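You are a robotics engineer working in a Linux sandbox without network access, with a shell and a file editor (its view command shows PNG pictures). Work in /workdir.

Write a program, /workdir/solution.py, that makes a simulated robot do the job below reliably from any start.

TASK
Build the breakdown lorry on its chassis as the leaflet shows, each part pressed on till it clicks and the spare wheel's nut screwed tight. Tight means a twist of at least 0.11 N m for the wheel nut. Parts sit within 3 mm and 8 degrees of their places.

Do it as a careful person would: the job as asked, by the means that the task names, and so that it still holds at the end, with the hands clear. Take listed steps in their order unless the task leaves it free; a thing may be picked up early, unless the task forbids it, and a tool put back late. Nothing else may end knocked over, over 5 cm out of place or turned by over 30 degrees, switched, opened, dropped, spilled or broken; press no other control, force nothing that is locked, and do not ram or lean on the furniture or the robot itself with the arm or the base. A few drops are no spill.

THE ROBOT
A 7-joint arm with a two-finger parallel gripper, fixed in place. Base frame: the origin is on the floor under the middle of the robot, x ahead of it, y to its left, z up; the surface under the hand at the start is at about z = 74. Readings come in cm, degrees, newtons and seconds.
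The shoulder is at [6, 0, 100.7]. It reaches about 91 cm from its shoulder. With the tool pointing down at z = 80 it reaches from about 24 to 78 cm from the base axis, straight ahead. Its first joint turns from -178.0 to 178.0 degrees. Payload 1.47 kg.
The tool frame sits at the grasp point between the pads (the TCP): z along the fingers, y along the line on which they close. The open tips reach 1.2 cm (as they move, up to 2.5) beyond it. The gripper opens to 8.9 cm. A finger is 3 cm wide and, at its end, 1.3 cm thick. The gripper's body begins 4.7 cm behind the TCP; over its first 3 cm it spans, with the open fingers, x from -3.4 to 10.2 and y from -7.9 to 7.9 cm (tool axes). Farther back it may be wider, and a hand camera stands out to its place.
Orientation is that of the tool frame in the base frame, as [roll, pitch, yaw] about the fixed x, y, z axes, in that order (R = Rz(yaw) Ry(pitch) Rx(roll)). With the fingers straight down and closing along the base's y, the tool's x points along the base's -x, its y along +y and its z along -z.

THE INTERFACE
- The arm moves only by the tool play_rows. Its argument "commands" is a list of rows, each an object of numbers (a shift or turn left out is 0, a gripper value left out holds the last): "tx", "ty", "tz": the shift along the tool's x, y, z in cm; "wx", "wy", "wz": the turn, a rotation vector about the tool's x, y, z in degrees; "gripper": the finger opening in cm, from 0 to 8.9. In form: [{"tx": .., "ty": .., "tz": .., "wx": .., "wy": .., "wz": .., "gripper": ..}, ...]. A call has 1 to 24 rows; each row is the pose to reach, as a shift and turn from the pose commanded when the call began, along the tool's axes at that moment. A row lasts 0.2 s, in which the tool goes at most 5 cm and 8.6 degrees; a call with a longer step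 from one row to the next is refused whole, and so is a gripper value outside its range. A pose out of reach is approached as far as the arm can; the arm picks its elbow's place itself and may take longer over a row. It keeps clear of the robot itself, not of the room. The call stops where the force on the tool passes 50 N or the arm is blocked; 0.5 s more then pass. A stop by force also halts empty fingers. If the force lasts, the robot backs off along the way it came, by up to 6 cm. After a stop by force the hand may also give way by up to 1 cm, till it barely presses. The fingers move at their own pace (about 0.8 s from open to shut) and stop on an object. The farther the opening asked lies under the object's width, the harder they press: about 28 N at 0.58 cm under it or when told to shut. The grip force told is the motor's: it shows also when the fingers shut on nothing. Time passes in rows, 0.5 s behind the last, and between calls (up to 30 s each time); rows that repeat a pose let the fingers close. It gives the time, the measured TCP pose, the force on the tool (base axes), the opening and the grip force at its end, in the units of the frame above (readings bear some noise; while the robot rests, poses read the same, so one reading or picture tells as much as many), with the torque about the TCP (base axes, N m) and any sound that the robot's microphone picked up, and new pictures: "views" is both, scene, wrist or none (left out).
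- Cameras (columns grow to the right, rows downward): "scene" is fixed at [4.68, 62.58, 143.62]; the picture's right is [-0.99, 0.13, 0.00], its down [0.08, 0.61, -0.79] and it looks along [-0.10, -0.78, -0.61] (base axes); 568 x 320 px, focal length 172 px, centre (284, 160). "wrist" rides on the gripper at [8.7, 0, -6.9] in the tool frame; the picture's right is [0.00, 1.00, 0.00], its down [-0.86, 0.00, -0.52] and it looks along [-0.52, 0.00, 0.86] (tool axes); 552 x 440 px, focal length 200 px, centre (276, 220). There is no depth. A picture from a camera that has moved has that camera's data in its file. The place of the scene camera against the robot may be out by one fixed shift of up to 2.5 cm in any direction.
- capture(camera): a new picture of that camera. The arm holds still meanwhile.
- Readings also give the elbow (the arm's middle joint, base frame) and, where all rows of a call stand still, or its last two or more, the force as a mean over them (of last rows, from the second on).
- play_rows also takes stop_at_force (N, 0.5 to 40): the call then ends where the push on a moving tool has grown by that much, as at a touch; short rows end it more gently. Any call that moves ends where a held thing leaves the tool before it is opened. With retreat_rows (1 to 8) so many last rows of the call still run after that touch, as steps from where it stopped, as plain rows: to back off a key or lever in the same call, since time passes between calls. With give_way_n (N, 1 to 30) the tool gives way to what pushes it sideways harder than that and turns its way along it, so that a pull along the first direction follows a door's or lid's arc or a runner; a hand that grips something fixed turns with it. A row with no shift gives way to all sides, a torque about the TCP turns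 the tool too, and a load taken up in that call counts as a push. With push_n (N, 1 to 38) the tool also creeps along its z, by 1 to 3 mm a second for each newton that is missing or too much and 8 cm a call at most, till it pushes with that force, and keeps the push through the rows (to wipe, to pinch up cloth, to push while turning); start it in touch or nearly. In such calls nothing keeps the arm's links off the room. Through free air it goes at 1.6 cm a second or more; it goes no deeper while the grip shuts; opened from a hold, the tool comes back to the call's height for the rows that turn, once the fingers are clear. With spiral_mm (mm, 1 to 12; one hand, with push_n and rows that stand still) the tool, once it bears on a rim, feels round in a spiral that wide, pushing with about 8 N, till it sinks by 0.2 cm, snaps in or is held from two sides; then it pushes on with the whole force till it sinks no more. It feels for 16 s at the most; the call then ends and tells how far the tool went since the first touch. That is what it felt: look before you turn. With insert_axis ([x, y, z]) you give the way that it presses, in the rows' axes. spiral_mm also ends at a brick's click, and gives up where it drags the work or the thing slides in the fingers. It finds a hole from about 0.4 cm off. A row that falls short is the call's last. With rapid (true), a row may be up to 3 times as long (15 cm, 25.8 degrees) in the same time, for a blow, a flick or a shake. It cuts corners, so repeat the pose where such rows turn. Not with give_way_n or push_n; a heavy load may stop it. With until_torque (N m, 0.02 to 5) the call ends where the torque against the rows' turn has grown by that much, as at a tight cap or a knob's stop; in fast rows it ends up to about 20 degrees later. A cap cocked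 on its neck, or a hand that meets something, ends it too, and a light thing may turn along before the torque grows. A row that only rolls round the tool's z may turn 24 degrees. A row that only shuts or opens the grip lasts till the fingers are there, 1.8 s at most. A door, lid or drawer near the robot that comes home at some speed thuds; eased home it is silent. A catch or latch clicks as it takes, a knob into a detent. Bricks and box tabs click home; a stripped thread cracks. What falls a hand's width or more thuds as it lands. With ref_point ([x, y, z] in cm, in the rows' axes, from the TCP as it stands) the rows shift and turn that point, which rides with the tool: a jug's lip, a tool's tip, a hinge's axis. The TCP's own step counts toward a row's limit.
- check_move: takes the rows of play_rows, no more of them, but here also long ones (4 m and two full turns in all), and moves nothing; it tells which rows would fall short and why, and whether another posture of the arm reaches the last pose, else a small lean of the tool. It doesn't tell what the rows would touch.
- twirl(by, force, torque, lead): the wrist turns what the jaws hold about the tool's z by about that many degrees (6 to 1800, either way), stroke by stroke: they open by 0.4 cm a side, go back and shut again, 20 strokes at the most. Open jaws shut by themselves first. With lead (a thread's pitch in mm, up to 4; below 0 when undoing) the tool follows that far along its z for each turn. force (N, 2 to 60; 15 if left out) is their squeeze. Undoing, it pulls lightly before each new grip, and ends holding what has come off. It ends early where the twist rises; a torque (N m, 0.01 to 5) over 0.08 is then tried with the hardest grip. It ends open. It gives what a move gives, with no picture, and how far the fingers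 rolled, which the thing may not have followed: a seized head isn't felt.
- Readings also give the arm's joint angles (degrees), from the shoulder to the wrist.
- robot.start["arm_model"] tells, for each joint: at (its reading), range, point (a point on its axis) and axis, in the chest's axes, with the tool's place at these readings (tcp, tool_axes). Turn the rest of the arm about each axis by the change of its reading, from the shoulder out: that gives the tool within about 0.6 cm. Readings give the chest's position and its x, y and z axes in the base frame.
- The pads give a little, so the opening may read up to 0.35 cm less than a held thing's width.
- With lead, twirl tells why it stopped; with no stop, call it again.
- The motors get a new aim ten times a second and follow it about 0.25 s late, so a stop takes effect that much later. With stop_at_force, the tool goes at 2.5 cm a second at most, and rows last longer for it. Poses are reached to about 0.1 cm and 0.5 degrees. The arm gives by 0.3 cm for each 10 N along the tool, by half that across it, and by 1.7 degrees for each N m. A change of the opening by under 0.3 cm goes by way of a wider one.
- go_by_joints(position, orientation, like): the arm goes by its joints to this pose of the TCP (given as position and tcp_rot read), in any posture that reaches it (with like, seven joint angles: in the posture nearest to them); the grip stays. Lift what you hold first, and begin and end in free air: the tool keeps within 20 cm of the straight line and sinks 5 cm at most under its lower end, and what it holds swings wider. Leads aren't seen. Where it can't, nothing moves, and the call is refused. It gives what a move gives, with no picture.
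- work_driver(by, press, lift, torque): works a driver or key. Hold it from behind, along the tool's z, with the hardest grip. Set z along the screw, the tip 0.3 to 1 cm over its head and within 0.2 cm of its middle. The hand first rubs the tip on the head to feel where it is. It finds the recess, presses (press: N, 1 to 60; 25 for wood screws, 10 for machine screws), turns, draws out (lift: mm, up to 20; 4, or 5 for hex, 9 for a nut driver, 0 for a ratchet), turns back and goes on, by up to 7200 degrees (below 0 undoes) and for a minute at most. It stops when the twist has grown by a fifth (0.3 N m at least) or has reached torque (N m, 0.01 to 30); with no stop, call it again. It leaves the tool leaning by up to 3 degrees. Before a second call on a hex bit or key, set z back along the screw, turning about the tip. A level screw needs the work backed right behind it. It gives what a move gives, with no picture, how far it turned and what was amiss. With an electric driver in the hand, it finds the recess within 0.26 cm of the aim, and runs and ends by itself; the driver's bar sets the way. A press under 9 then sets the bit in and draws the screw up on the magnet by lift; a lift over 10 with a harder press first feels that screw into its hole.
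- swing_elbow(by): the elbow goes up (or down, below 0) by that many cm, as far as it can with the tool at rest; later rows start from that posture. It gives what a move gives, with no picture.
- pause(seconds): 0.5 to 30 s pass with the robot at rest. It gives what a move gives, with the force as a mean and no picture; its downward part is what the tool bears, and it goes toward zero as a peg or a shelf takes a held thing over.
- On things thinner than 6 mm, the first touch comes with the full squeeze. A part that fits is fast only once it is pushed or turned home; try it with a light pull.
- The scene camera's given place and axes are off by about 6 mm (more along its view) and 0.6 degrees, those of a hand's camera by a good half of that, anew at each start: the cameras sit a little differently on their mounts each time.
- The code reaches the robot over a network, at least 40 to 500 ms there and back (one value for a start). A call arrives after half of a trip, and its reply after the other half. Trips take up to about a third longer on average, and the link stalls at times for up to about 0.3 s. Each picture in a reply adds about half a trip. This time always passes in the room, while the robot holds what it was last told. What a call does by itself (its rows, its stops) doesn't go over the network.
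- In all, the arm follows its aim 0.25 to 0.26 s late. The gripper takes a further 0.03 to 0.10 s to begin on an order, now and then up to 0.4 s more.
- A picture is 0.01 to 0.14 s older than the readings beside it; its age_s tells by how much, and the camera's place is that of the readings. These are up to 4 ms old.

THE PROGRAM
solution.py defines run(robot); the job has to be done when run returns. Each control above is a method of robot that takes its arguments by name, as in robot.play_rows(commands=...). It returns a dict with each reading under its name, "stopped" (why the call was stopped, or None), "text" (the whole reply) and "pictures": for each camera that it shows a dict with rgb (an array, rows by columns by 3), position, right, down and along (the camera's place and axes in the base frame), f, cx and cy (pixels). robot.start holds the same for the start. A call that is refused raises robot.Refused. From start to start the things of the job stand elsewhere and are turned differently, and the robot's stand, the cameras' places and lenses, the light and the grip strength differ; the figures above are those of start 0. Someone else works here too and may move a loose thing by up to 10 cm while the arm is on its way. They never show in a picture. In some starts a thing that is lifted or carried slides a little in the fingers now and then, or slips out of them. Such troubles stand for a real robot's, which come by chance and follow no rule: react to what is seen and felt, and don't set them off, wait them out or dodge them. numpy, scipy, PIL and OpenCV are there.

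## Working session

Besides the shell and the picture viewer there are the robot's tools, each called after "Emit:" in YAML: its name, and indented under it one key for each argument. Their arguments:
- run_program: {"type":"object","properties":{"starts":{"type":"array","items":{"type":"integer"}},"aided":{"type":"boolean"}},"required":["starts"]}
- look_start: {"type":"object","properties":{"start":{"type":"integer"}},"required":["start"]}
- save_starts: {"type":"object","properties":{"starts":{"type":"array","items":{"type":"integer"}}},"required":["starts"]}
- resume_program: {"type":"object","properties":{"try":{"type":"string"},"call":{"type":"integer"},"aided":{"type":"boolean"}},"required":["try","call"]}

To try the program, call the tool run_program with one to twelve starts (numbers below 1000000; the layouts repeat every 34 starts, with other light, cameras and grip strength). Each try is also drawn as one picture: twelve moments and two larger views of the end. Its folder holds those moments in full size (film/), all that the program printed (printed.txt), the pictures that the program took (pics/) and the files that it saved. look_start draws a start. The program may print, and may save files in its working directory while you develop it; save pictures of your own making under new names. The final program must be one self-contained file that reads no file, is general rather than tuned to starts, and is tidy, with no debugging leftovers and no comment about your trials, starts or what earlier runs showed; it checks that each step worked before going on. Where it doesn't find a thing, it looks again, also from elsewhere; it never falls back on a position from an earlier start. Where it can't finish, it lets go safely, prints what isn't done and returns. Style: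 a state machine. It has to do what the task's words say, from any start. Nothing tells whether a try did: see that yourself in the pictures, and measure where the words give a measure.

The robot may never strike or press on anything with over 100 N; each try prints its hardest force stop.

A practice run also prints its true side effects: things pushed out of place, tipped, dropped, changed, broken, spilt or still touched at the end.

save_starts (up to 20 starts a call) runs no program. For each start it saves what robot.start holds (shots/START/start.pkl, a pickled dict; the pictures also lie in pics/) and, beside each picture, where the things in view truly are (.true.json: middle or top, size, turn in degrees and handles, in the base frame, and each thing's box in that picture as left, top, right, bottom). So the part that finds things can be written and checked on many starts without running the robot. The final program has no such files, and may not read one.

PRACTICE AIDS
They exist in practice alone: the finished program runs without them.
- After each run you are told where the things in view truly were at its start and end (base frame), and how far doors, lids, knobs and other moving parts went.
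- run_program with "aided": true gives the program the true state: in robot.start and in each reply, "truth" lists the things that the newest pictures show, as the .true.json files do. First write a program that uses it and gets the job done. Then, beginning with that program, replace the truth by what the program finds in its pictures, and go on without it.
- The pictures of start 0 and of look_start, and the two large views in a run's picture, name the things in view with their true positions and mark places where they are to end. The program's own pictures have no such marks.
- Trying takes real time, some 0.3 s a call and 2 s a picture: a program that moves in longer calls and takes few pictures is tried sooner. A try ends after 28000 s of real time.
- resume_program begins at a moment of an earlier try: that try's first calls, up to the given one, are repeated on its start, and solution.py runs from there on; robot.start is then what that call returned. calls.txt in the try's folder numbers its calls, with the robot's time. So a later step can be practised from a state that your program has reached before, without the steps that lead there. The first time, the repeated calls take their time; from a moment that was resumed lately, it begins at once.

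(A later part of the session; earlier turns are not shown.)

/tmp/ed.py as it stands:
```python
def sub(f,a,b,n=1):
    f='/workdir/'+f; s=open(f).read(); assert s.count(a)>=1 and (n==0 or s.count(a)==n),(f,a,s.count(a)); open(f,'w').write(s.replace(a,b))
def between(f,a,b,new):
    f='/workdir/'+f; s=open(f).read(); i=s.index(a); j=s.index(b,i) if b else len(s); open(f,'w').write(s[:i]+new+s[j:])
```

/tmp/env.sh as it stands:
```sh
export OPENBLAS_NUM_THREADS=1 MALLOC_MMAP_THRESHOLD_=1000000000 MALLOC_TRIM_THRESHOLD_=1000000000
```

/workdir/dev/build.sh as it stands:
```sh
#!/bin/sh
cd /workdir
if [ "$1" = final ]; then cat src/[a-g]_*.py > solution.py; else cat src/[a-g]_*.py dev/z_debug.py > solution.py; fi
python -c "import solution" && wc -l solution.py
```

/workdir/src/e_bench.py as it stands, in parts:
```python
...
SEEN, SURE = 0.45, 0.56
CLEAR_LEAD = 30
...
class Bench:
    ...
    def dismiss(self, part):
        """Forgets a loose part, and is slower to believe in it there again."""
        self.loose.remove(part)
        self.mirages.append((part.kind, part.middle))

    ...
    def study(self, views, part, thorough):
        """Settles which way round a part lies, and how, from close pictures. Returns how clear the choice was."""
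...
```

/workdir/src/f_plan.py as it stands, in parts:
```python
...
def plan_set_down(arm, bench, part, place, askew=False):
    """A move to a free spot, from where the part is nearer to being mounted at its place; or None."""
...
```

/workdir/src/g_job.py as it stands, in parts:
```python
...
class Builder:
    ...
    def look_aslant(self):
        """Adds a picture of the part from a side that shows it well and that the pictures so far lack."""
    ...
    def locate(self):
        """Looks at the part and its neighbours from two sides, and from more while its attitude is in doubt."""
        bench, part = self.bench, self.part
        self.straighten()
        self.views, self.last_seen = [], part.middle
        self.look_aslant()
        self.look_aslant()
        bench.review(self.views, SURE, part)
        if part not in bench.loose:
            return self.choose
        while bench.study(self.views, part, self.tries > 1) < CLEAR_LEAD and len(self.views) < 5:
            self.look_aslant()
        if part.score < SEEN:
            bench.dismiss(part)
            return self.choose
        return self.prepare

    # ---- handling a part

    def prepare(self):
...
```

```bash
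cd /workdir; cat src/e_bench.py; cat dev/z_debug.py
```

```text
# ----------------------------------------------------------------- the bench

CELL = 0.6
GRID = np.stack(np.meshgrid(np.arange(-20, 105, CELL), np.arange(-100, 100, CELL), [TABLE], indexing="ij"), -1)[:, :, 0]
SEEN, SURE = 0.45, 0.56
CLEAR_LEAD = 30


def cell_of(points):
    return tuple(np.clip(np.rint((points - GRID[0, 0])[:, :2] / CELL).astype(int), 0, np.array(GRID.shape[:2]) - 1).T)


class Part:
    """A loose part, with the verdict on its latest sighting."""

    def __init__(self, kind, at, score=0.0, weight=0.0):
        self.kind, self.at, self.score, self.weight = kind, at, score, weight

    @property
    def middle(self):
        return apply(self.at, self.kind.shape.middle)

    @property
    def body(self):
        return self.kind.shape, self.at

    def share_within(self, shape, at, skin):
        """How much of the part lies in a shape, or less than the skin outside it."""
        if np.linalg.norm(self.middle - apply(at, shape.middle)) > self.kind.shape.radius + shape.radius:
            return 0
        return (shape.depth(apply(inv(at) @ self.at, self.kind.shape.cloud[::3])) < skin).mean()

    def overlaps(self, other):
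        return max(a.share_within(b.kind.hull, b.at, 0.05) for a, b in ((self, other), (other, self))) > 0.15


def largest_patches(mask, least_area):
    """Convex outlines, in grid indices, of the patches of a mask; the largest comes first."""
    mask = cv2.morphologyEx(mask.astype(np.uint8), cv2.MORPH_OPEN, np.ones((3, 3), np.uint8))
    outlines = [cv2.convexHull(o) for o in cv2.findContours(mask, cv2.RETR_EXTERNAL, cv2.CHAIN_APPROX_SIMPLE)[0]]
    return sorted([o for o in outlines if cv2.contourArea(o) * CELL ** 2 > least_area], key=cv2.contourArea)[::-1]


class Bench:
    """What is known of the table: the trays, the chassis with what is mounted on it, and the loose parts."""

    def __init__(self):
        self.chassis = self.stand = self.table = None
        self.trays, self.mounted, self.loose, self.mirages = [], [], [], []
        self.built = Shape(chassis_solids(), 0.2)

    def mount(self, part, place):
        """Counts a loose part to the lorry."""
        self.loose.remove(part)
        self.mounted.append((part.kind, place))
        self.built = Shape(chassis_solids() + [(colour, apply(at, corners)) for kind, at in self.mounted
                                               for colour, corners in kind.solids], 0.2)

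    def dismiss(self, part):
        """Forgets a loose part, and is slower to believe in it there again."""
        self.loose.remove(part)
        self.mirages.append((part.kind, part.middle))

    # ---- what stands where

    def lorry(self):
        return [] if self.chassis is None else [(self.built, self.chassis), (UNDERCARRIAGE, self.chassis)]

    def bodies(self, but=None):
        return self.lorry() + self.trays + [part.body for part in self.loose if part is not but]

    def points_near(self, point, reach, but=None):
        """Points on everything that stands within reach of a point, seen from above."""
        clouds = [apply(at, shape.cloud) for shape, at in self.bodies(but)
                  if np.hypot(*(apply(at, shape.middle) - point)[:2]) < reach + shape.radius]
        points = np.vstack(clouds + [np.zeros((0, 3))])
        return points[np.hypot(*(points - point)[:, :2].T) < reach]

    def relief(self, reach, but=None):
        """For each cell of the grid, the highest top within reach."""
        tops = np.full(GRID.shape[:2], TABLE, np.float32)
        points = self.points_near(GRID[0, 0], np.inf, but)
        np.maximum.at(tops, cell_of(points), points[:, 2])
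        return cv2.dilate(tops, cv2.getStructuringElement(cv2.MORPH_ELLIPSE, (2 * round(reach / CELL) + 1,) * 2))

    def floor(self, points):
        on_tray = np.zeros(points.shape[:-1], bool)
        for rim, at in self.trays:
            on_tray |= (np.abs(apply(inv(at), points)[..., :2]) < rim.high[:2] - 0.4).all(-1)
        return TABLE + TRAY_FLOOR * on_tray

    def by_leaflet(self, points):
        """The leaflet stands behind the place where the lorry was first seen."""
        if self.stand is None:
            return np.zeros(points.shape[:-1], bool)
        local = apply(inv(self.stand), points)
        behind = -np.sign(inv(self.stand)[1, 3]) * local[..., 1]
        return (behind > 19 + 0.25 * (points[..., 2] - TABLE)) & (np.abs(local[..., 0]) < 30) & (points[..., 2] < 103)

    def free_spots(self, part):
        """A few places within easy reach where a part can be put down well clear of everything else."""
        free = self.table & ~self.by_leaflet(GRID) & (self.relief(0, part) <= TABLE)
        room = cv2.distanceTransform(free.astype(np.uint8), cv2.DIST_L2, 5) * CELL
        merit = np.minimum(room, 11) - 0.4 * np.maximum(np.abs(np.linalg.norm(GRID[..., :2], axis=2) - 56) - 8, 0)
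        merit -= 0.02 * np.linalg.norm(GRID - part.middle, axis=2) + 99 * (room < part.kind.shape.radius + 1.5)
        spots = []
        while len(spots) < 3 and merit.max() > -20:
            spot = GRID.reshape(-1, 3)[merit.argmax()]
            spots.append(np.r_[spot[:2], self.floor(spot)])
            merit[np.linalg.norm(GRID - spot, axis=2) < 12] = -99
        return spots

    # ---- reading the pictures

    def plan_view(self, views, layer, height=0.0, bodies=()):
        """A layer of the pictures laid on the table and averaged; zero where none of them shows it."""
        total, weight = np.zeros(GRID.shape[:2]), np.full(GRID.shape[:2], 1e-12)
        for view in views:
            pixels = view.project(GRID + height * Z)
            share = view.pick(view.free > view.cover(bodies), pixels) / ((GRID - view.eye) ** 2).sum(2) ** 2
            total, weight = total + share * view.pick(layer(view), pixels), weight + share
        return total / weight

    def find_table(self, views):
        green, neutral = COLOURS.index("tray"), COLOURS.index("table")
        patches = largest_patches(self.plan_view(views, lambda view: view.bare) > 0.4, 1000)
        if not patches:
            return False
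        top = cv2.fillConvexPoly(np.zeros(GRID.shape[:2], np.uint8), patches[0], 1)
        self.table = cv2.erode(top, np.ones((5, 5))) > 0
        greenness = self.plan_view(views, lambda view: view.paints[green] - view.paints[neutral], 0.8, self.lorry())
        self.trays = []
        for outline in largest_patches((greenness > 0) & self.table, 200):
            (column, row), size, angle = cv2.minAreaRect(outline)
            centre = GRID[0, 0] + CELL * np.array([row, column, 0])
            self.trays.append((tray_rim(*CELL * (np.array(size) + 0.5) / 2), pose(centre, rot(Z * (90 - angle)))))
        return True

    def sights(self, views, cells, bodies):
        """Each view with its clear pixels and the cells for which it is among the three nearest."""
        clear = [view.free > view.cover(bodies) for view in views]
        distance = np.array([np.where(view.pick(mask, view.project(cells + Z)), np.linalg.norm(cells - view.eye, axis=1), np.inf)
                             for view, mask in zip(views, clear)])
        chosen = (distance <= np.sort(distance, axis=0)[min(2, len(views) - 1)]) & (distance < 65)
        return [(view, mask, np.flatnonzero(mine)) for view, mask, mine in zip(views, clear, chosen) if mine.any()]

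    @staticmethod
    def best_views(views, point, count=3):
        shown = [view for view in views if view.shows(point[None])[0] and np.linalg.norm(view.eye - point) < 65]
        return sorted(shown, key=lambda view: np.linalg.norm(view.eye - point))[:count]

    def find_chassis(self, views):
        inner = cv2.erode(self.table.astype(np.uint8), np.ones((15, 15), np.uint8)) > 0
        dark = self.plan_view(views, lambda view: view.paints[COLOURS.index("black")], 3)
        cells = GRID[::2, ::2][(inner & (cv2.blur(dark, (45, 45)) > 0.06))[::2, ::2]] + DECK_HEIGHT * Z
        if not len(cells):
            return False
        attitudes, found = [spin(Z, yaw) for yaw in range(0, 180, 4)], []
        for at in likely_poses(self.sights(views, cells, []), CHASSIS_OUTLINE, attitudes, cells, 3):
            near = self.best_views(views, at[:3, 3])
            for turn in (0, 180):
                guess = snap_to(near, self.built, at @ spin(Z, turn), twist_grid((1.2, 1.2, 0, 0, 0, 3)))
                guess = fit(near, self.built, guess, stiffness((1, 1, 0.001, 0.01, 0.01, 3)))[0]
                found.append((judge(near, self.built, guess)[0] + judge(near, CHASSIS_OUTLINE, guess)[0], guess))
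        self.chassis = max(found, key=lambda pair: pair[0])[1] if found else None
        return bool(found)

    def busy(self, views, bodies):
        """The cells of the table on which all the pictures show something that is not yet accounted for."""
        def layer(view):
            return cv2.dilate(np.maximum(1.5 * np.abs(view.grain), 1 - 2 * view.bare).clip(0, 1), np.ones((5, 5)))

        local = np.abs(apply(inv(self.chassis), GRID)[..., :2])
        under_lorry = (local < (13, 6.8)).all(2) | (local < (15.3, 4)).all(2)
        return (self.plan_view(views, layer, 1.0, bodies) > 0.6) & self.table & ~self.by_leaflet(GRID) & ~under_lorry

    @staticmethod
    def verdict(views, kind, at, others):
        score, weight = judge(views, kind.shape, at, others)
        return Part(kind, at, score ** 0.8 * stands_out(views, kind.shape, at, others) ** 0.2, weight)

    def sighting(self, views, kind, at, others):
        """A part fitted near a rough pose by sliding and turning it on its floor."""
        if not views:
            return Part(kind, at)
        at = snap_to(views, kind.shape, at, twist_grid((0.5, 0.5, 0, 0, 0, 9), 5), others, 6)
        at = fit(views, kind.shape, at, stiffness((1, 1, 0.003, 0.02, 0.02, 5)), others, (3, 2, 1.5))[0]
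        return self.verdict(views, kind, at, others)

    def leaning(self, views, part, others):
        """A part fitted freely, since it may lean on something."""
        shape, at = part.kind.shape, part.at
        for spans, reach in (((0.8, 0.8, 0.8, 18, 18, 9), 14), ((0.3, 0.3, 0.3, 7, 7, 4), 7)):
            twists = twist_grid(spans, 5)
            twists[:, :3] += np.cross(np.radians(twists[:, 3:]), at[:3, 3] - apply(at, shape.middle))
            at = snap_to(views, shape, at, twists, others, reach)
        at = fit(views, shape, at, stiffness((1, 1, 1, 8, 8, 5)), others, (4, 3, 2, 1.5, 1.5))[0]
        sunk = apply(at, shape.vertices)[:, 2].min() < TABLE - 0.3
        return Part(part.kind, at) if sunk else self.verdict(views, part.kind, at, others)

    def candidates(self, views, kinds, toppled, cells, masks, bodies):
        """Sightings of some kinds on some cells, upright only or lying anyhow; pixels under the masks are left out."""
        sights, found = self.sights(views, cells, masks), []
        for kind in sorted(set(kinds), key=lambda kind: kind.name):
            tinted = np.zeros(len(cells))
            for view, _, mine in sights:
                tint = cv2.dilate(view.paints[kind.paints].max(0), np.ones((9, 9)))
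                tinted[mine] += view.pick(tint, view.project(cells[mine] + Z))
            keep = tinted > 0.4
            if not keep.any():
                continue
            kept = [(view, clear, (np.cumsum(keep) - 1)[mine[keep[mine]]]) for view, clear, mine in sights if keep[mine].any()]
            step = 10 if kind.shape.radius > 4 else 15
            attitudes = [spin(Z, yaw) @ rest for rest in (kind.rests if toppled else kind.rests[:1])
                         for yaw in range(0, 360 // kind.turns if abs(rest[2, 2]) > 0.99 else 360, step)]
            for at in likely_poses(kept, kind.shape, attitudes, cells[keep], 3 + 2 * kinds.count(kind) + 3 * toppled):
                found.append(self.sighting(self.best_views(views, apply(at, kind.shape.middle)), kind, at, bodies))
        return found

    def has_room(self, part):
        fixed = any(part.share_within(shape, at, -0.1) > 0.1 for shape, at in self.lorry() + self.trays)
        return not fixed and not any(part.overlaps(other) for other in self.loose)

    def accept(self, found, least):
        """Takes the best sightings of missing kinds for loose parts."""
        for part in sorted(found, key=lambda part: -part.score):
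            misled = any(kind is part.kind and np.linalg.norm(part.middle - spot) < 2 for kind, spot in self.mirages)
            if part.score > least + 0.1 * misled and part.kind in self.missing() and self.has_room(part):
                self.loose.append(part)

    def find_parts(self, views, least):
        """Looks on the table for the missing parts: first for upright ones, then for ones that lie or lean anyhow."""
        found = []
        for toppled in (False, True):
            if self.missing():
                cells = GRID[self.busy(views, self.bodies())]
                cells[:, 2] = self.floor(cells)
                found += self.candidates(views, self.missing(), toppled, cells, self.bodies(), self.bodies())
                self.accept(found, least if toppled else SURE)
        self.try_leaning(views, found, least)

    def find_on_lorry(self, views):
        over = (np.abs(apply(inv(self.chassis), GRID)[..., :2]) < (16, 6)).all(2)
        cells = np.vstack([np.c_[GRID[over][:, :2], self.relief(reach)[over]] for reach in (0.6, 1.8)])
        found = self.candidates(views, self.missing(), True, cells[cells[:, 2] > TABLE + 3], [], self.bodies())
        self.accept(found, SURE)
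        self.try_leaning(views, found, SEEN + 0.05)

    def try_leaning(self, views, found, least):
        hopeful = [part for part in found if part.kind in self.missing() and part.score > 0.25
                   and not any(part.overlaps(other) for other in self.loose)]
        hopeful = sorted(hopeful, key=lambda part: -part.score)[:4]
        self.accept([self.leaning(self.best_views(views, part.middle), part, self.bodies()) for part in hopeful], least + 0.05)

    def missing(self):
        """The kinds that the leaflet still asks for and that are not among the loose parts."""
        kinds = [KINDS[name] for name, _ in LEAFLET[len(self.mounted):]]
        for part in self.loose:
            kinds.remove(part.kind)
        return kinds

    def review(self, views, least, wanted=None):
        """Checks the loose parts that the pictures should show, and looks for those that are missing."""
        for part in list(self.loose):
            others = self.bodies(but=part)
            points = apply(part.at, part.kind.shape.skin[::5])
            near = [view for view in self.best_views(views, part.middle)
                    if np.linalg.norm(view.eye - part.middle) < 40 and view.shows(points, others).mean() > 0.7]
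            if near:
                sighting = self.sighting(near, part.kind, part.at, others)
                if sighting.score < (max(SEEN - 0.05, part.score - 0.25) if part is wanted else SEEN - 0.1):
                    self.loose.remove(part)
                elif sighting.score > SURE and np.linalg.norm(sighting.middle - part.middle) > 0.3:
                    part.at = sighting.at
        self.find_parts(views, least)

    def study(self, views, part, thorough):
        """Settles which way round a part lies, and how, from close pictures. Returns how clear the choice was."""
        kind, others = part.kind, self.bodies(but=part)
        floor, lowest = self.floor(part.middle), apply(part.at, kind.shape.vertices)[:, 2].min()
        floor = floor if lowest < floor + 1.5 else lowest
        cells = GRID[np.linalg.norm((GRID - part.middle)[..., :2], axis=2) < 2.2] + Z * (floor - TABLE)
        starts = [part.at] + [found.at for found in self.candidates(views, [kind], True, cells, others, others)]
        rivals = [self.sighting(views, kind, at, others) for at in starts]
        best = max(rivals, key=lambda rival: rival.weight)
        rivals += [self.sighting(views, kind, kind.standing(attitude, best.middle, floor), others)
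                   for attitude in kind.look_alikes(best.at)]
        rivals.sort(key=lambda rival: -rival.weight)
        for flat in rivals[:6 if thorough or rivals[0].score < SURE else 1]:
            free = self.leaning(views, flat, others)
            if between(free.at[2, :3], flat.at[2, :3]) > 5 or abs(free.middle[2] - flat.middle[2]) > 0.25:
                free.weight -= 10 + 0.05 * abs(free.weight)
                rivals.append(free)
        for rival in rivals:
            rival.weight += 15 * (rival.at[2, 2] > 0.99)
        rivals = sorted(rivals, key=lambda rival: -rival.weight)
        twin = min(kind.twins, key=lambda twin: apart(rivals[0].at @ twin, part.at)[1])
        part.at, part.score = rivals[0].at @ twin, rivals[0].score
        return rivals[0].weight - max((rival.weight for rival in rivals if not kind.same(rival.at, part.at)), default=-np.inf)

    def shows_mounted(self, views, part, place):
        """The score of a part at a place on the lorry."""
        return judge(views, part.kind.shape, self.chassis @ place, self.bodies(but=part))[0]

    def track_chassis(self, views, others):
        """Follows the small shifts of the chassis, which stands loose on the table."""
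        others = others + self.bodies()[2:]
        at = snap_to(views, self.built, self.chassis, twist_grid((0.3, 0.3, 0, 0, 0, 0.8), 5), others, 8)
        at, share = fit(views, self.built, at, stiffness((0.3, 0.3, 0.001, 0.001, 0.001, 0.5)), others, (3, 2, 1.5, 1.5))
        if share > 0.35:
            self.chassis = at
        return share > 0.35


# ===================== dev only
import pickle as _pk, time as _tm, traceback as _tb, base64 as _b64, zlib as _zl
np.set_printoptions(precision=2, suppress=True, linewidth=200)
_LOG, _OUT, _B, _SNAP = [], [], [], []
_RESUME = None
_TN = {'lorry seat': 'seat', 'lorry cab': 'cab', 'front bumper': 'bumper', 'lorry bonnet': 'bonnet'}
_OX = {'dashboard': -.36, 'bumper': .15, 'bonnet': .07, 'crane jib': -1.3}
def note(*a):
    _OUT.append(' '.join(str(x) for x in a))
    with open('trace.txt', 'a') as f: f.write(_OUT[-1] + '\n')
def _true(b, kind, near):
    T = [t for t in b.arm.reply.get('truth', []) if _TN.get(t['name'], t['name']) == kind.name]
    if not T: return ''
    t = min(T, key=lambda t: np.linalg.norm(np.array(t['centre']) - apply(near, kind.shape.middle))); R = rot(Z * t['yaw'])
    at = pose(np.array([*t['centre'][:2], t['foot_top_z'][0]]) + R @ (X * _OX.get(kind.name, 0)), R)
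    d = min(((wrap(heading(near[:, 0]) - heading((at @ w)[:, 0]))) for w in kind.twins), key=abs)
    if t['tilt'] > 45: return f"mid-true {apply(near, kind.shape.middle) - t['centre']} tilt {t['tilt']}"
    return f"est-true {near[:3, 3] - at[:3, 3]} {0 if kind.round else d:.1f} tilt {t['tilt']}"
_call = Arm.call
def _logged(self, control, **a):
    t0 = _tm.time(); before = self.reply
    try: return _call(self, control, **a)
    finally:
        r = self.reply; b = _B[0]; b.calls += r is not before; b.wait += _tm.time() - t0
        if r is not before and (r.get('stopped') or r.get('heard') or 'left the tool' in r['text'] or 'spiral_mm' in a):
            note('     !', b.calls, b.state, str(r.get('stopped'))[:48], r.get('heard'), r['ft_force'], r['position'], 'LEFT' * ('left the tool' in r['text']))
Arm.call = _logged
def _state(b):
    B = b.bench
    return dict(state=b.state, call=b.calls, mount=b.camera.mount, held=b.hold and b.hold.pose, hold=b.hold and dict(b.hold.__dict__), part=b.part and (b.part.kind.name, b.part.at), index=B.loose.index(b.part) if b.part in B.loose else None,
                plan=b.plan and (b.plan.grasp.tool, b.plan.grasp.width, b.plan.goal, b.plan.rest), entry=b.plan and (b.plan.grasp.entry, b.plan.grasp.span), tries=b.tries, last_seen=b.last_seen, stand=B.stand, chassis=B.chassis, loose=[(p.kind.name, p.at, p.score) for p in B.loose],
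                mounted=[(k.name, p) for k, p in B.mounted], trays=[(r.high, a) for r, a in B.trays], table=None if B.table is None else _zl.compress(np.packbits(B.table).tobytes()))
def restore(B, d):
    B.chassis = d['chassis']; B.stand = d.get('stand', d['chassis']); B.trays = [(tray_rim(*h[:2]), a) for h, a in d['trays']]
    B.table = None if d['table'] is None else np.unpackbits(np.frombuffer(_zl.decompress(d['table']), np.uint8))[:GRID[..., 0].size].reshape(GRID.shape[:2]) > 0
    B.mounted = [(KINDS[n], p) for n, p in d['mounted'][:-1]]
    for n, p in d['mounted'][-1:]: B.loose = [Part(KINDS[n], p)]; B.mount(B.loose[0], p)
    B.loose = [Part(KINDS[n], a, s) for n, a, s in d['loose']]
_pic = Builder.picture
def _picture(self):
    v = _pic(self)
    _LOG.append(dict(_state(self), jpg=cv2.imencode('.png', v.rgb)[1], f=v.f, tool=v.tool, gap=v.gap, truth=self.arm.reply.get('truth')))
    return v
Builder.picture = _picture
def _wrap(name):
    f = getattr(Builder, name)
    def g(b):
        b.state = name; _SNAP.append(_state(b)); p = b.part; ch = b.bench.chassis; before = {id(q): q for q in b.bench.loose}
        try: nxt = f(b)
        except Exception as e:
            note(f'[{b.calls} {b.arm.reply["t"]:.0f}s] {name} RAISED {e!r} {b.arm.joints} {b.arm.pose[:3, 3]} spare {b.arm.spare_reach(b.arm.pose):.1f}'); raise
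        x = ''
        if name == 'survey' and b.bench.chassis is not None: x = f"{b.bench.chassis[:3, 3]} {heading(b.bench.chassis[:, 0]):.1f} mount {twist_from(CAMERA_MOUNT, b.camera.mount)} missing {[k.name for k in b.bench.missing()]}"
        if name == 'choose' and b.part: x = f'==== {b.part.kind.name} try {b.tries}'
        if name in ('locate', 'search', 'look_round'):
            now = {id(q): q for q in b.bench.loose}
            x = ' '.join([f'-{q.kind.name}' for i, q in before.items() if i not in now] + [f'+{q.kind.name}{q.middle}up{q.at[2, 2]:.1f}s{q.score:.2f}' for i, q in now.items() if i not in before])
        if name == 'locate' and p in b.bench.loose: x += f" views {len(b.views)} score {p.score:.2f} up {p.at[2, 2]:.2f} {_true(b, p.kind, p.at)}"
        if name == 'prepare' and b.plan: g_ = b.plan.grasp; x = f"final {b.plan.final} w {g_.width:.1f} q {g_.quality:.2f} skew {apart(g_.tool, g_.entry)[1]:.0f} lean {lean(p.at @ g_.entry):.0f} tip {apply(g_.tool, Z * tip_reach(g_.width))}"
        if name == 'grip': x = f"gap {b.arm.gap} force {b.arm.reply['finger_force']}"
        if name == 'align' and b.hold is not None: x = f"chassis {twist_from(ch, b.bench.chassis)[[0, 1, 5]]} {_true(b, p.kind, b.arm.pose @ b.hold.pose)}"
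        if name in ('press', 'screw', 'feel') and b.hold is not None: x = f"off {b.arm.pose[:3, 3] - b.target()[:3, 3]} F {b.arm.force}"
        if name == 'release': x = _true(b, p.kind, b.bench.chassis @ b.plan.goal)
        x += ''.join(_X); _X.clear()
        if x or nxt is None or name not in ('carry', 'approach', 'begin') or name == 'approach' and nxt != b.grip: note(f'[{b.calls} {b.arm.reply["t"]:.0f}s] {name}>{nxt and nxt.__name__} {x}')
        return nxt
    g.__name__ = name; setattr(Builder, name, g)
for _n in 'begin survey choose search locate prepare approach grip carry align set_down press feel back_off put_back screw unscrew look_round release dropped recover give_up inspect'.split():
    if hasattr(Builder, _n): _wrap(_n)
_X = []
def _spy(owner, name, show):
    f = owner[name] if isinstance(owner, dict) else getattr(owner, name)
    def g(*a, **k):
        r = f(*a, **k); _X.append(show(r, *a)); return r
    owner.__setitem__(name, g) if isinstance(owner, dict) else setattr(owner, name, g)
_spy(Bench, 'study', lambda r, *a: f' lead {r:.0f}')
_spy(Bench, 'shows_mounted', lambda r, *a: f' shown {r:.2f}')
_spy(Hold, 'update', lambda r, h, v: f' hand {r:.2f} n{len(h.points)}' + ('' if h.pose is h.first else f' SLID {twist_from(h.first, h.pose)[[0, 2, 4]]}'))
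_spy(globals(), 'calibrate', lambda r, *a: f' cal {r[1]:.2f}')
_spy(globals(), 'fit', lambda r, v, sh, *a: f' track {r[1]:.2f}' if sh is _B[0].bench.built and _B[0].state != 'survey' else '')
_spy(globals(), 'judge', lambda r, *a: f' above {r[0]:.2f}' if _B[0].state == 'approach' else '')
_spy(Arm, 'call', lambda r, s, c: f" twirl {r['fingers rolled']} {r['stopped']}" if c == 'twirl' else '')
_init = Builder.__init__
def _i(self, robot):
    self.calls = self.wait = 0; self.state = ''; _B[:] = [self]
    d = _RESUME and _pk.loads(_b64.b64decode(_RESUME))
    if d: robot.start.update(d['model']) if 'arm_model' not in robot.start else None
    _init(self, robot); self.model = {k: robot.start[k] for k in ('arm_model', 'chest position')}
    if d:
        restore(self.bench, d); self.camera.mount, self.tries, self.calls = d['mount'], d['tries'], d['call']
        if d.get('hold'): self.hold = Hold.__new__(Hold); self.hold.__dict__ = d['hold']
        self.part = None if d['index'] is None else self.bench.loose[d['index']]
        self.plan = d['plan'] and Plan(Grasp(d['plan'][0], d['plan'][1], 0, *(d.get('entry') or ())), *d['plan'][2:])
        self.begin = getattr(self, d['state']); self.last_seen = d.get('last_seen'); self.lorry_lost = False
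Builder.__init__ = _i
_run = run
def run(robot):
    t0 = _tm.time()
    try: _run(robot)
    except Exception: note(_tb.format_exc()); print(_tb.format_exc()[-400:])
    b = _B[0]
    _pk.dump(_LOG, open('views.pkl', 'wb')); _pk.dump((_SNAP, b.model), open('snaps.pkl', 'wb'))
    print(f'mounted {len(b.bench.mounted)} pics {len(_LOG)} real {_tm.time() - t0:.0f}s waiting {b.wait:.0f}s')
```

```bash
cd /workdir; cat dev/summ.py; for f in runs/012_start*/trace.txt; do grep -B1 'locate>prepare' $f | grep -v '^--' | paste - - | awk -v f=$f '{n=0; for(i=1;i<=NF;i++) if($i=="lead") {l=$(i+1); n++}; if (l+0<35) print f, $0}' | cut -c1-260; done; ls runs/013_start12; cat dev/t_study.py
```

```text
# summ.py batch: statistics and the unusual lines of the traces
import sys,glob,re,collections,numpy as np
np.set_printoptions(precision=2,suppress=True,linewidth=200)
S=collections.defaultdict(list)
for f in sorted(glob.glob(f'/workdir/runs/{sys.argv[1]}_start*/trace.txt')):
    run=f.split('start')[1].split('/')[0]; kind=''; odd=[]
    for l in open(f):
        m=re.search(r'==== (.*) try (\d+)',l)
        if m: kind=m[1]
        for key in('score','above','hand','track','shown','cal'):
            for x in re.findall(rf' {key} (-?[\d.]+)',l): S[key].append((float(x),run,kind))
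        x=re.findall(r' lead (-?[\d.]+|inf)',l)
        if x: S['lead'].append((float(x[-1]),run,kind))
        if re.search(r'RAISED|SLID|>(feel|back_off|put_back|search|look_round|set_down|unscrew|survey|give_up)|(locate|approach|grip|prepare)>choose|LEFT|thud|crack|Traceback| [-+][a-z]',l) and 'begin' not in l:
            odd.append(f'  {kind}: '+re.sub(r'\s+',' ',l)[:170])
    if len(sys.argv)>2 and (run in sys.argv[2:] or 'all' in sys.argv): print(run); print('\n'.join(odd[:25]))
for k,v in S.items():
    v.sort(); print(k,len(v),np.percentile([x[0] for x in v],[10,50]),[f'{a:g} {r} {n}' for a,r,n in v[:5]])
runs/012_start0/trace.txt [187 634s] choose>locate ==== spare wheel try 1	[190 650s] locate>prepare  views 2 score 0.57 up 1.00 est-true [ 0.05  0.03 -0.  ] 0.0 tilt 0 lead inf
runs/012_start12/trace.txt [219 675s] choose>locate ==== spare wheel try 1	[224 700s] locate>prepare  views 2 score 0.59 up 1.00 est-true [-0.02 -0.03 -0.  ] 0.0 tilt 0 lead inf
runs/012_start14/trace.txt [192 549s] choose>locate ==== spare wheel try 1	[195 570s] locate>prepare  views 2 score 0.60 up 1.00 est-true [-0.04 -0.   -0.  ] 0.0 tilt 0 lead inf
runs/012_start19/trace.txt [206 581s] choose>locate ==== spare wheel try 1	[209 594s] locate>prepare  views 2 score 0.58 up 1.00 est-true [ 0.04 -0.   -0.  ] 0.0 tilt 0 lead inf
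runs/012_start19/trace.txt [245 691s] choose>locate ==== wheel nut try 2	[248 700s] locate>prepare  views 2 score 0.64 up 1.00 est-true [-0.05  0.08 -0.  ] 0.0 tilt 0 lead 32
runs/012_start22/trace.txt [172 602s] choose>locate ==== spare wheel try 1	[175 621s] locate>prepare  views 2 score 0.56 up 1.00 est-true [-0.01 -0.07 -0.  ] 0.0 tilt 0 lead inf
runs/012_start22/trace.txt [186 680s] choose>locate ==== spare wheel try 4	[189 695s] locate>prepare  views 2 score 0.54 up 1.00 est-true [ 0.01 -0.04 -0.  ] 0.0 tilt 0 lead inf
runs/012_start25/trace.txt [175 514s] choose>locate ==== spare wheel try 1	[178 528s] locate>prepare  views 2 score 0.55 up 1.00 est-true [ 0.01  0.02 -0.  ] 0.0 tilt 0 lead inf
runs/012_start28/trace.txt [176 574s] choose>locate ==== spare wheel try 1	[181 595s] locate>prepare  views 2 score 0.54 up 1.00 est-true [-0.02 -0.07  0.  ] 0.0 tilt 0 lead inf
runs/012_start28/trace.txt [286 1062s] choose>locate ==== crane post try 1	[298 1127s] locate>prepare  views 5 score 0.59 up 1.00 est-true [-0.02 -0.11 -0.  ] -1.5 tilt 0 lead 19 lead 21 lead 15 lead 7
runs/012_start33/trace.txt [154 544s] choose>locate ==== bumper try 3	[158 587s] locate>prepare  views 2 score 0.82 up -0.04 est-true [0.8  0.08 0.8 ] 3.3 tilt 0 lead 31
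runs/012_start33/trace.txt [195 809s] choose>locate ==== bumper try 9	[199 847s] locate>prepare  views 2 score 0.82 up -0.04 est-true [0.8  0.08 0.8 ] 6.2 tilt 0 lead 32
calls.txt
film
film.png
pics
printed.txt
solution.py
# t_study.py kinds|all runs: replays the study on the recorded close views
from lib import *
for run in sys.argv[2:]:
    L=load(run); i=0; out=[]
    while i<len(L):
        if L[i]['state']!='locate': i+=1; continue
        j=i
        while j<len(L) and L[j]['state']=='locate' and L[j]['tries']==L[i]['tries'] and L[j]['part'][0]==L[i]['part'][0]: j+=1
        S=L[i:j]; i=j; d=S[0]
        if len(S)<2 or sys.argv[1]!='all' and d['part'][0] not in sys.argv[1].split(','): continue
        _,B=scene(d); p=B.loose[d['index']]; k=p.kind; T=true_of(S[-1],k.name)
        if not T: continue
        t=min(T,key=lambda t:np.linalg.norm(t['centre']-p.middle)); V=[light_view(x) for x in S]; t0=time.time(); r=[]
        for n in range(2,len(V)+1):
            lead=B.study(V[:n],p,d['tries']>1); ok=k.same(p.at,truepose(t),8) if t['tilt']<5 else None
            r.append(f"{lead:.0f}{'' if ok else '?' if ok is None else 'WRONG up%.1f'%p.at[2,2]}")
        e=np.linalg.norm(p.middle-t['centre']); out.append(f"{k.name[-6:]}@{d['call']} {p.score:.2f} {'/'.join(r)}"+(f' OFF{e:.2f}' if e>.2 else ''))
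    print(run[4:],'%.1fs'%(time.time()-t0),'; '.join(out),flush=True)
```

```bash
cd /workdir; . /tmp/env.sh; python - <<'E'
import sys; sys.path.insert(0,'/tmp')
from ed import *
sub('src/g_job.py','''        while bench.study(self.views, part, self.tries > 1) < CLEAR_LEAD and len(self.views) < 5:
            self.look_aslant()
        if part.score < SEEN:
            bench.dismiss(part)
            return self.choose
        return self.prepare

    # ---- handling a part
''','''        while (lead := bench.study(self.views, part, self.tries > 1)) < CLEAR_LEAD and len(self.views) < 5:
            self.look_aslant()
        if part.score < SEEN:
            bench.dismiss(part)
            return self.choose
        return self.bring_near if lead < CLEAR_LEAD / 2 and self.tries < 3 else self.prepare

    # ---- handling a part

    def bring_near(self):
        """Plans to move a part whose attitude is still in doubt to a spot where it can be seen better."""
        self.plan = plan_set_down(self.arm, self.bench, self.part, None)
        return self.approach if self.plan else self.prepare
''')
sub('dev/z_debug.py',"'begin survey choose search locate prepare","'begin survey choose search locate bring_near prepare")
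sub('dev/z_debug.py',"if name == 'prepare' and b.plan:","if name in ('prepare', 'bring_near') and b.plan:")
sub('dev/summ.py',"(feel|back_off|","(feel|bring_near|back_off|")
E
sh dev/build.sh; python --version
```

```text
2078 solution.py
Python 3.13.15
```

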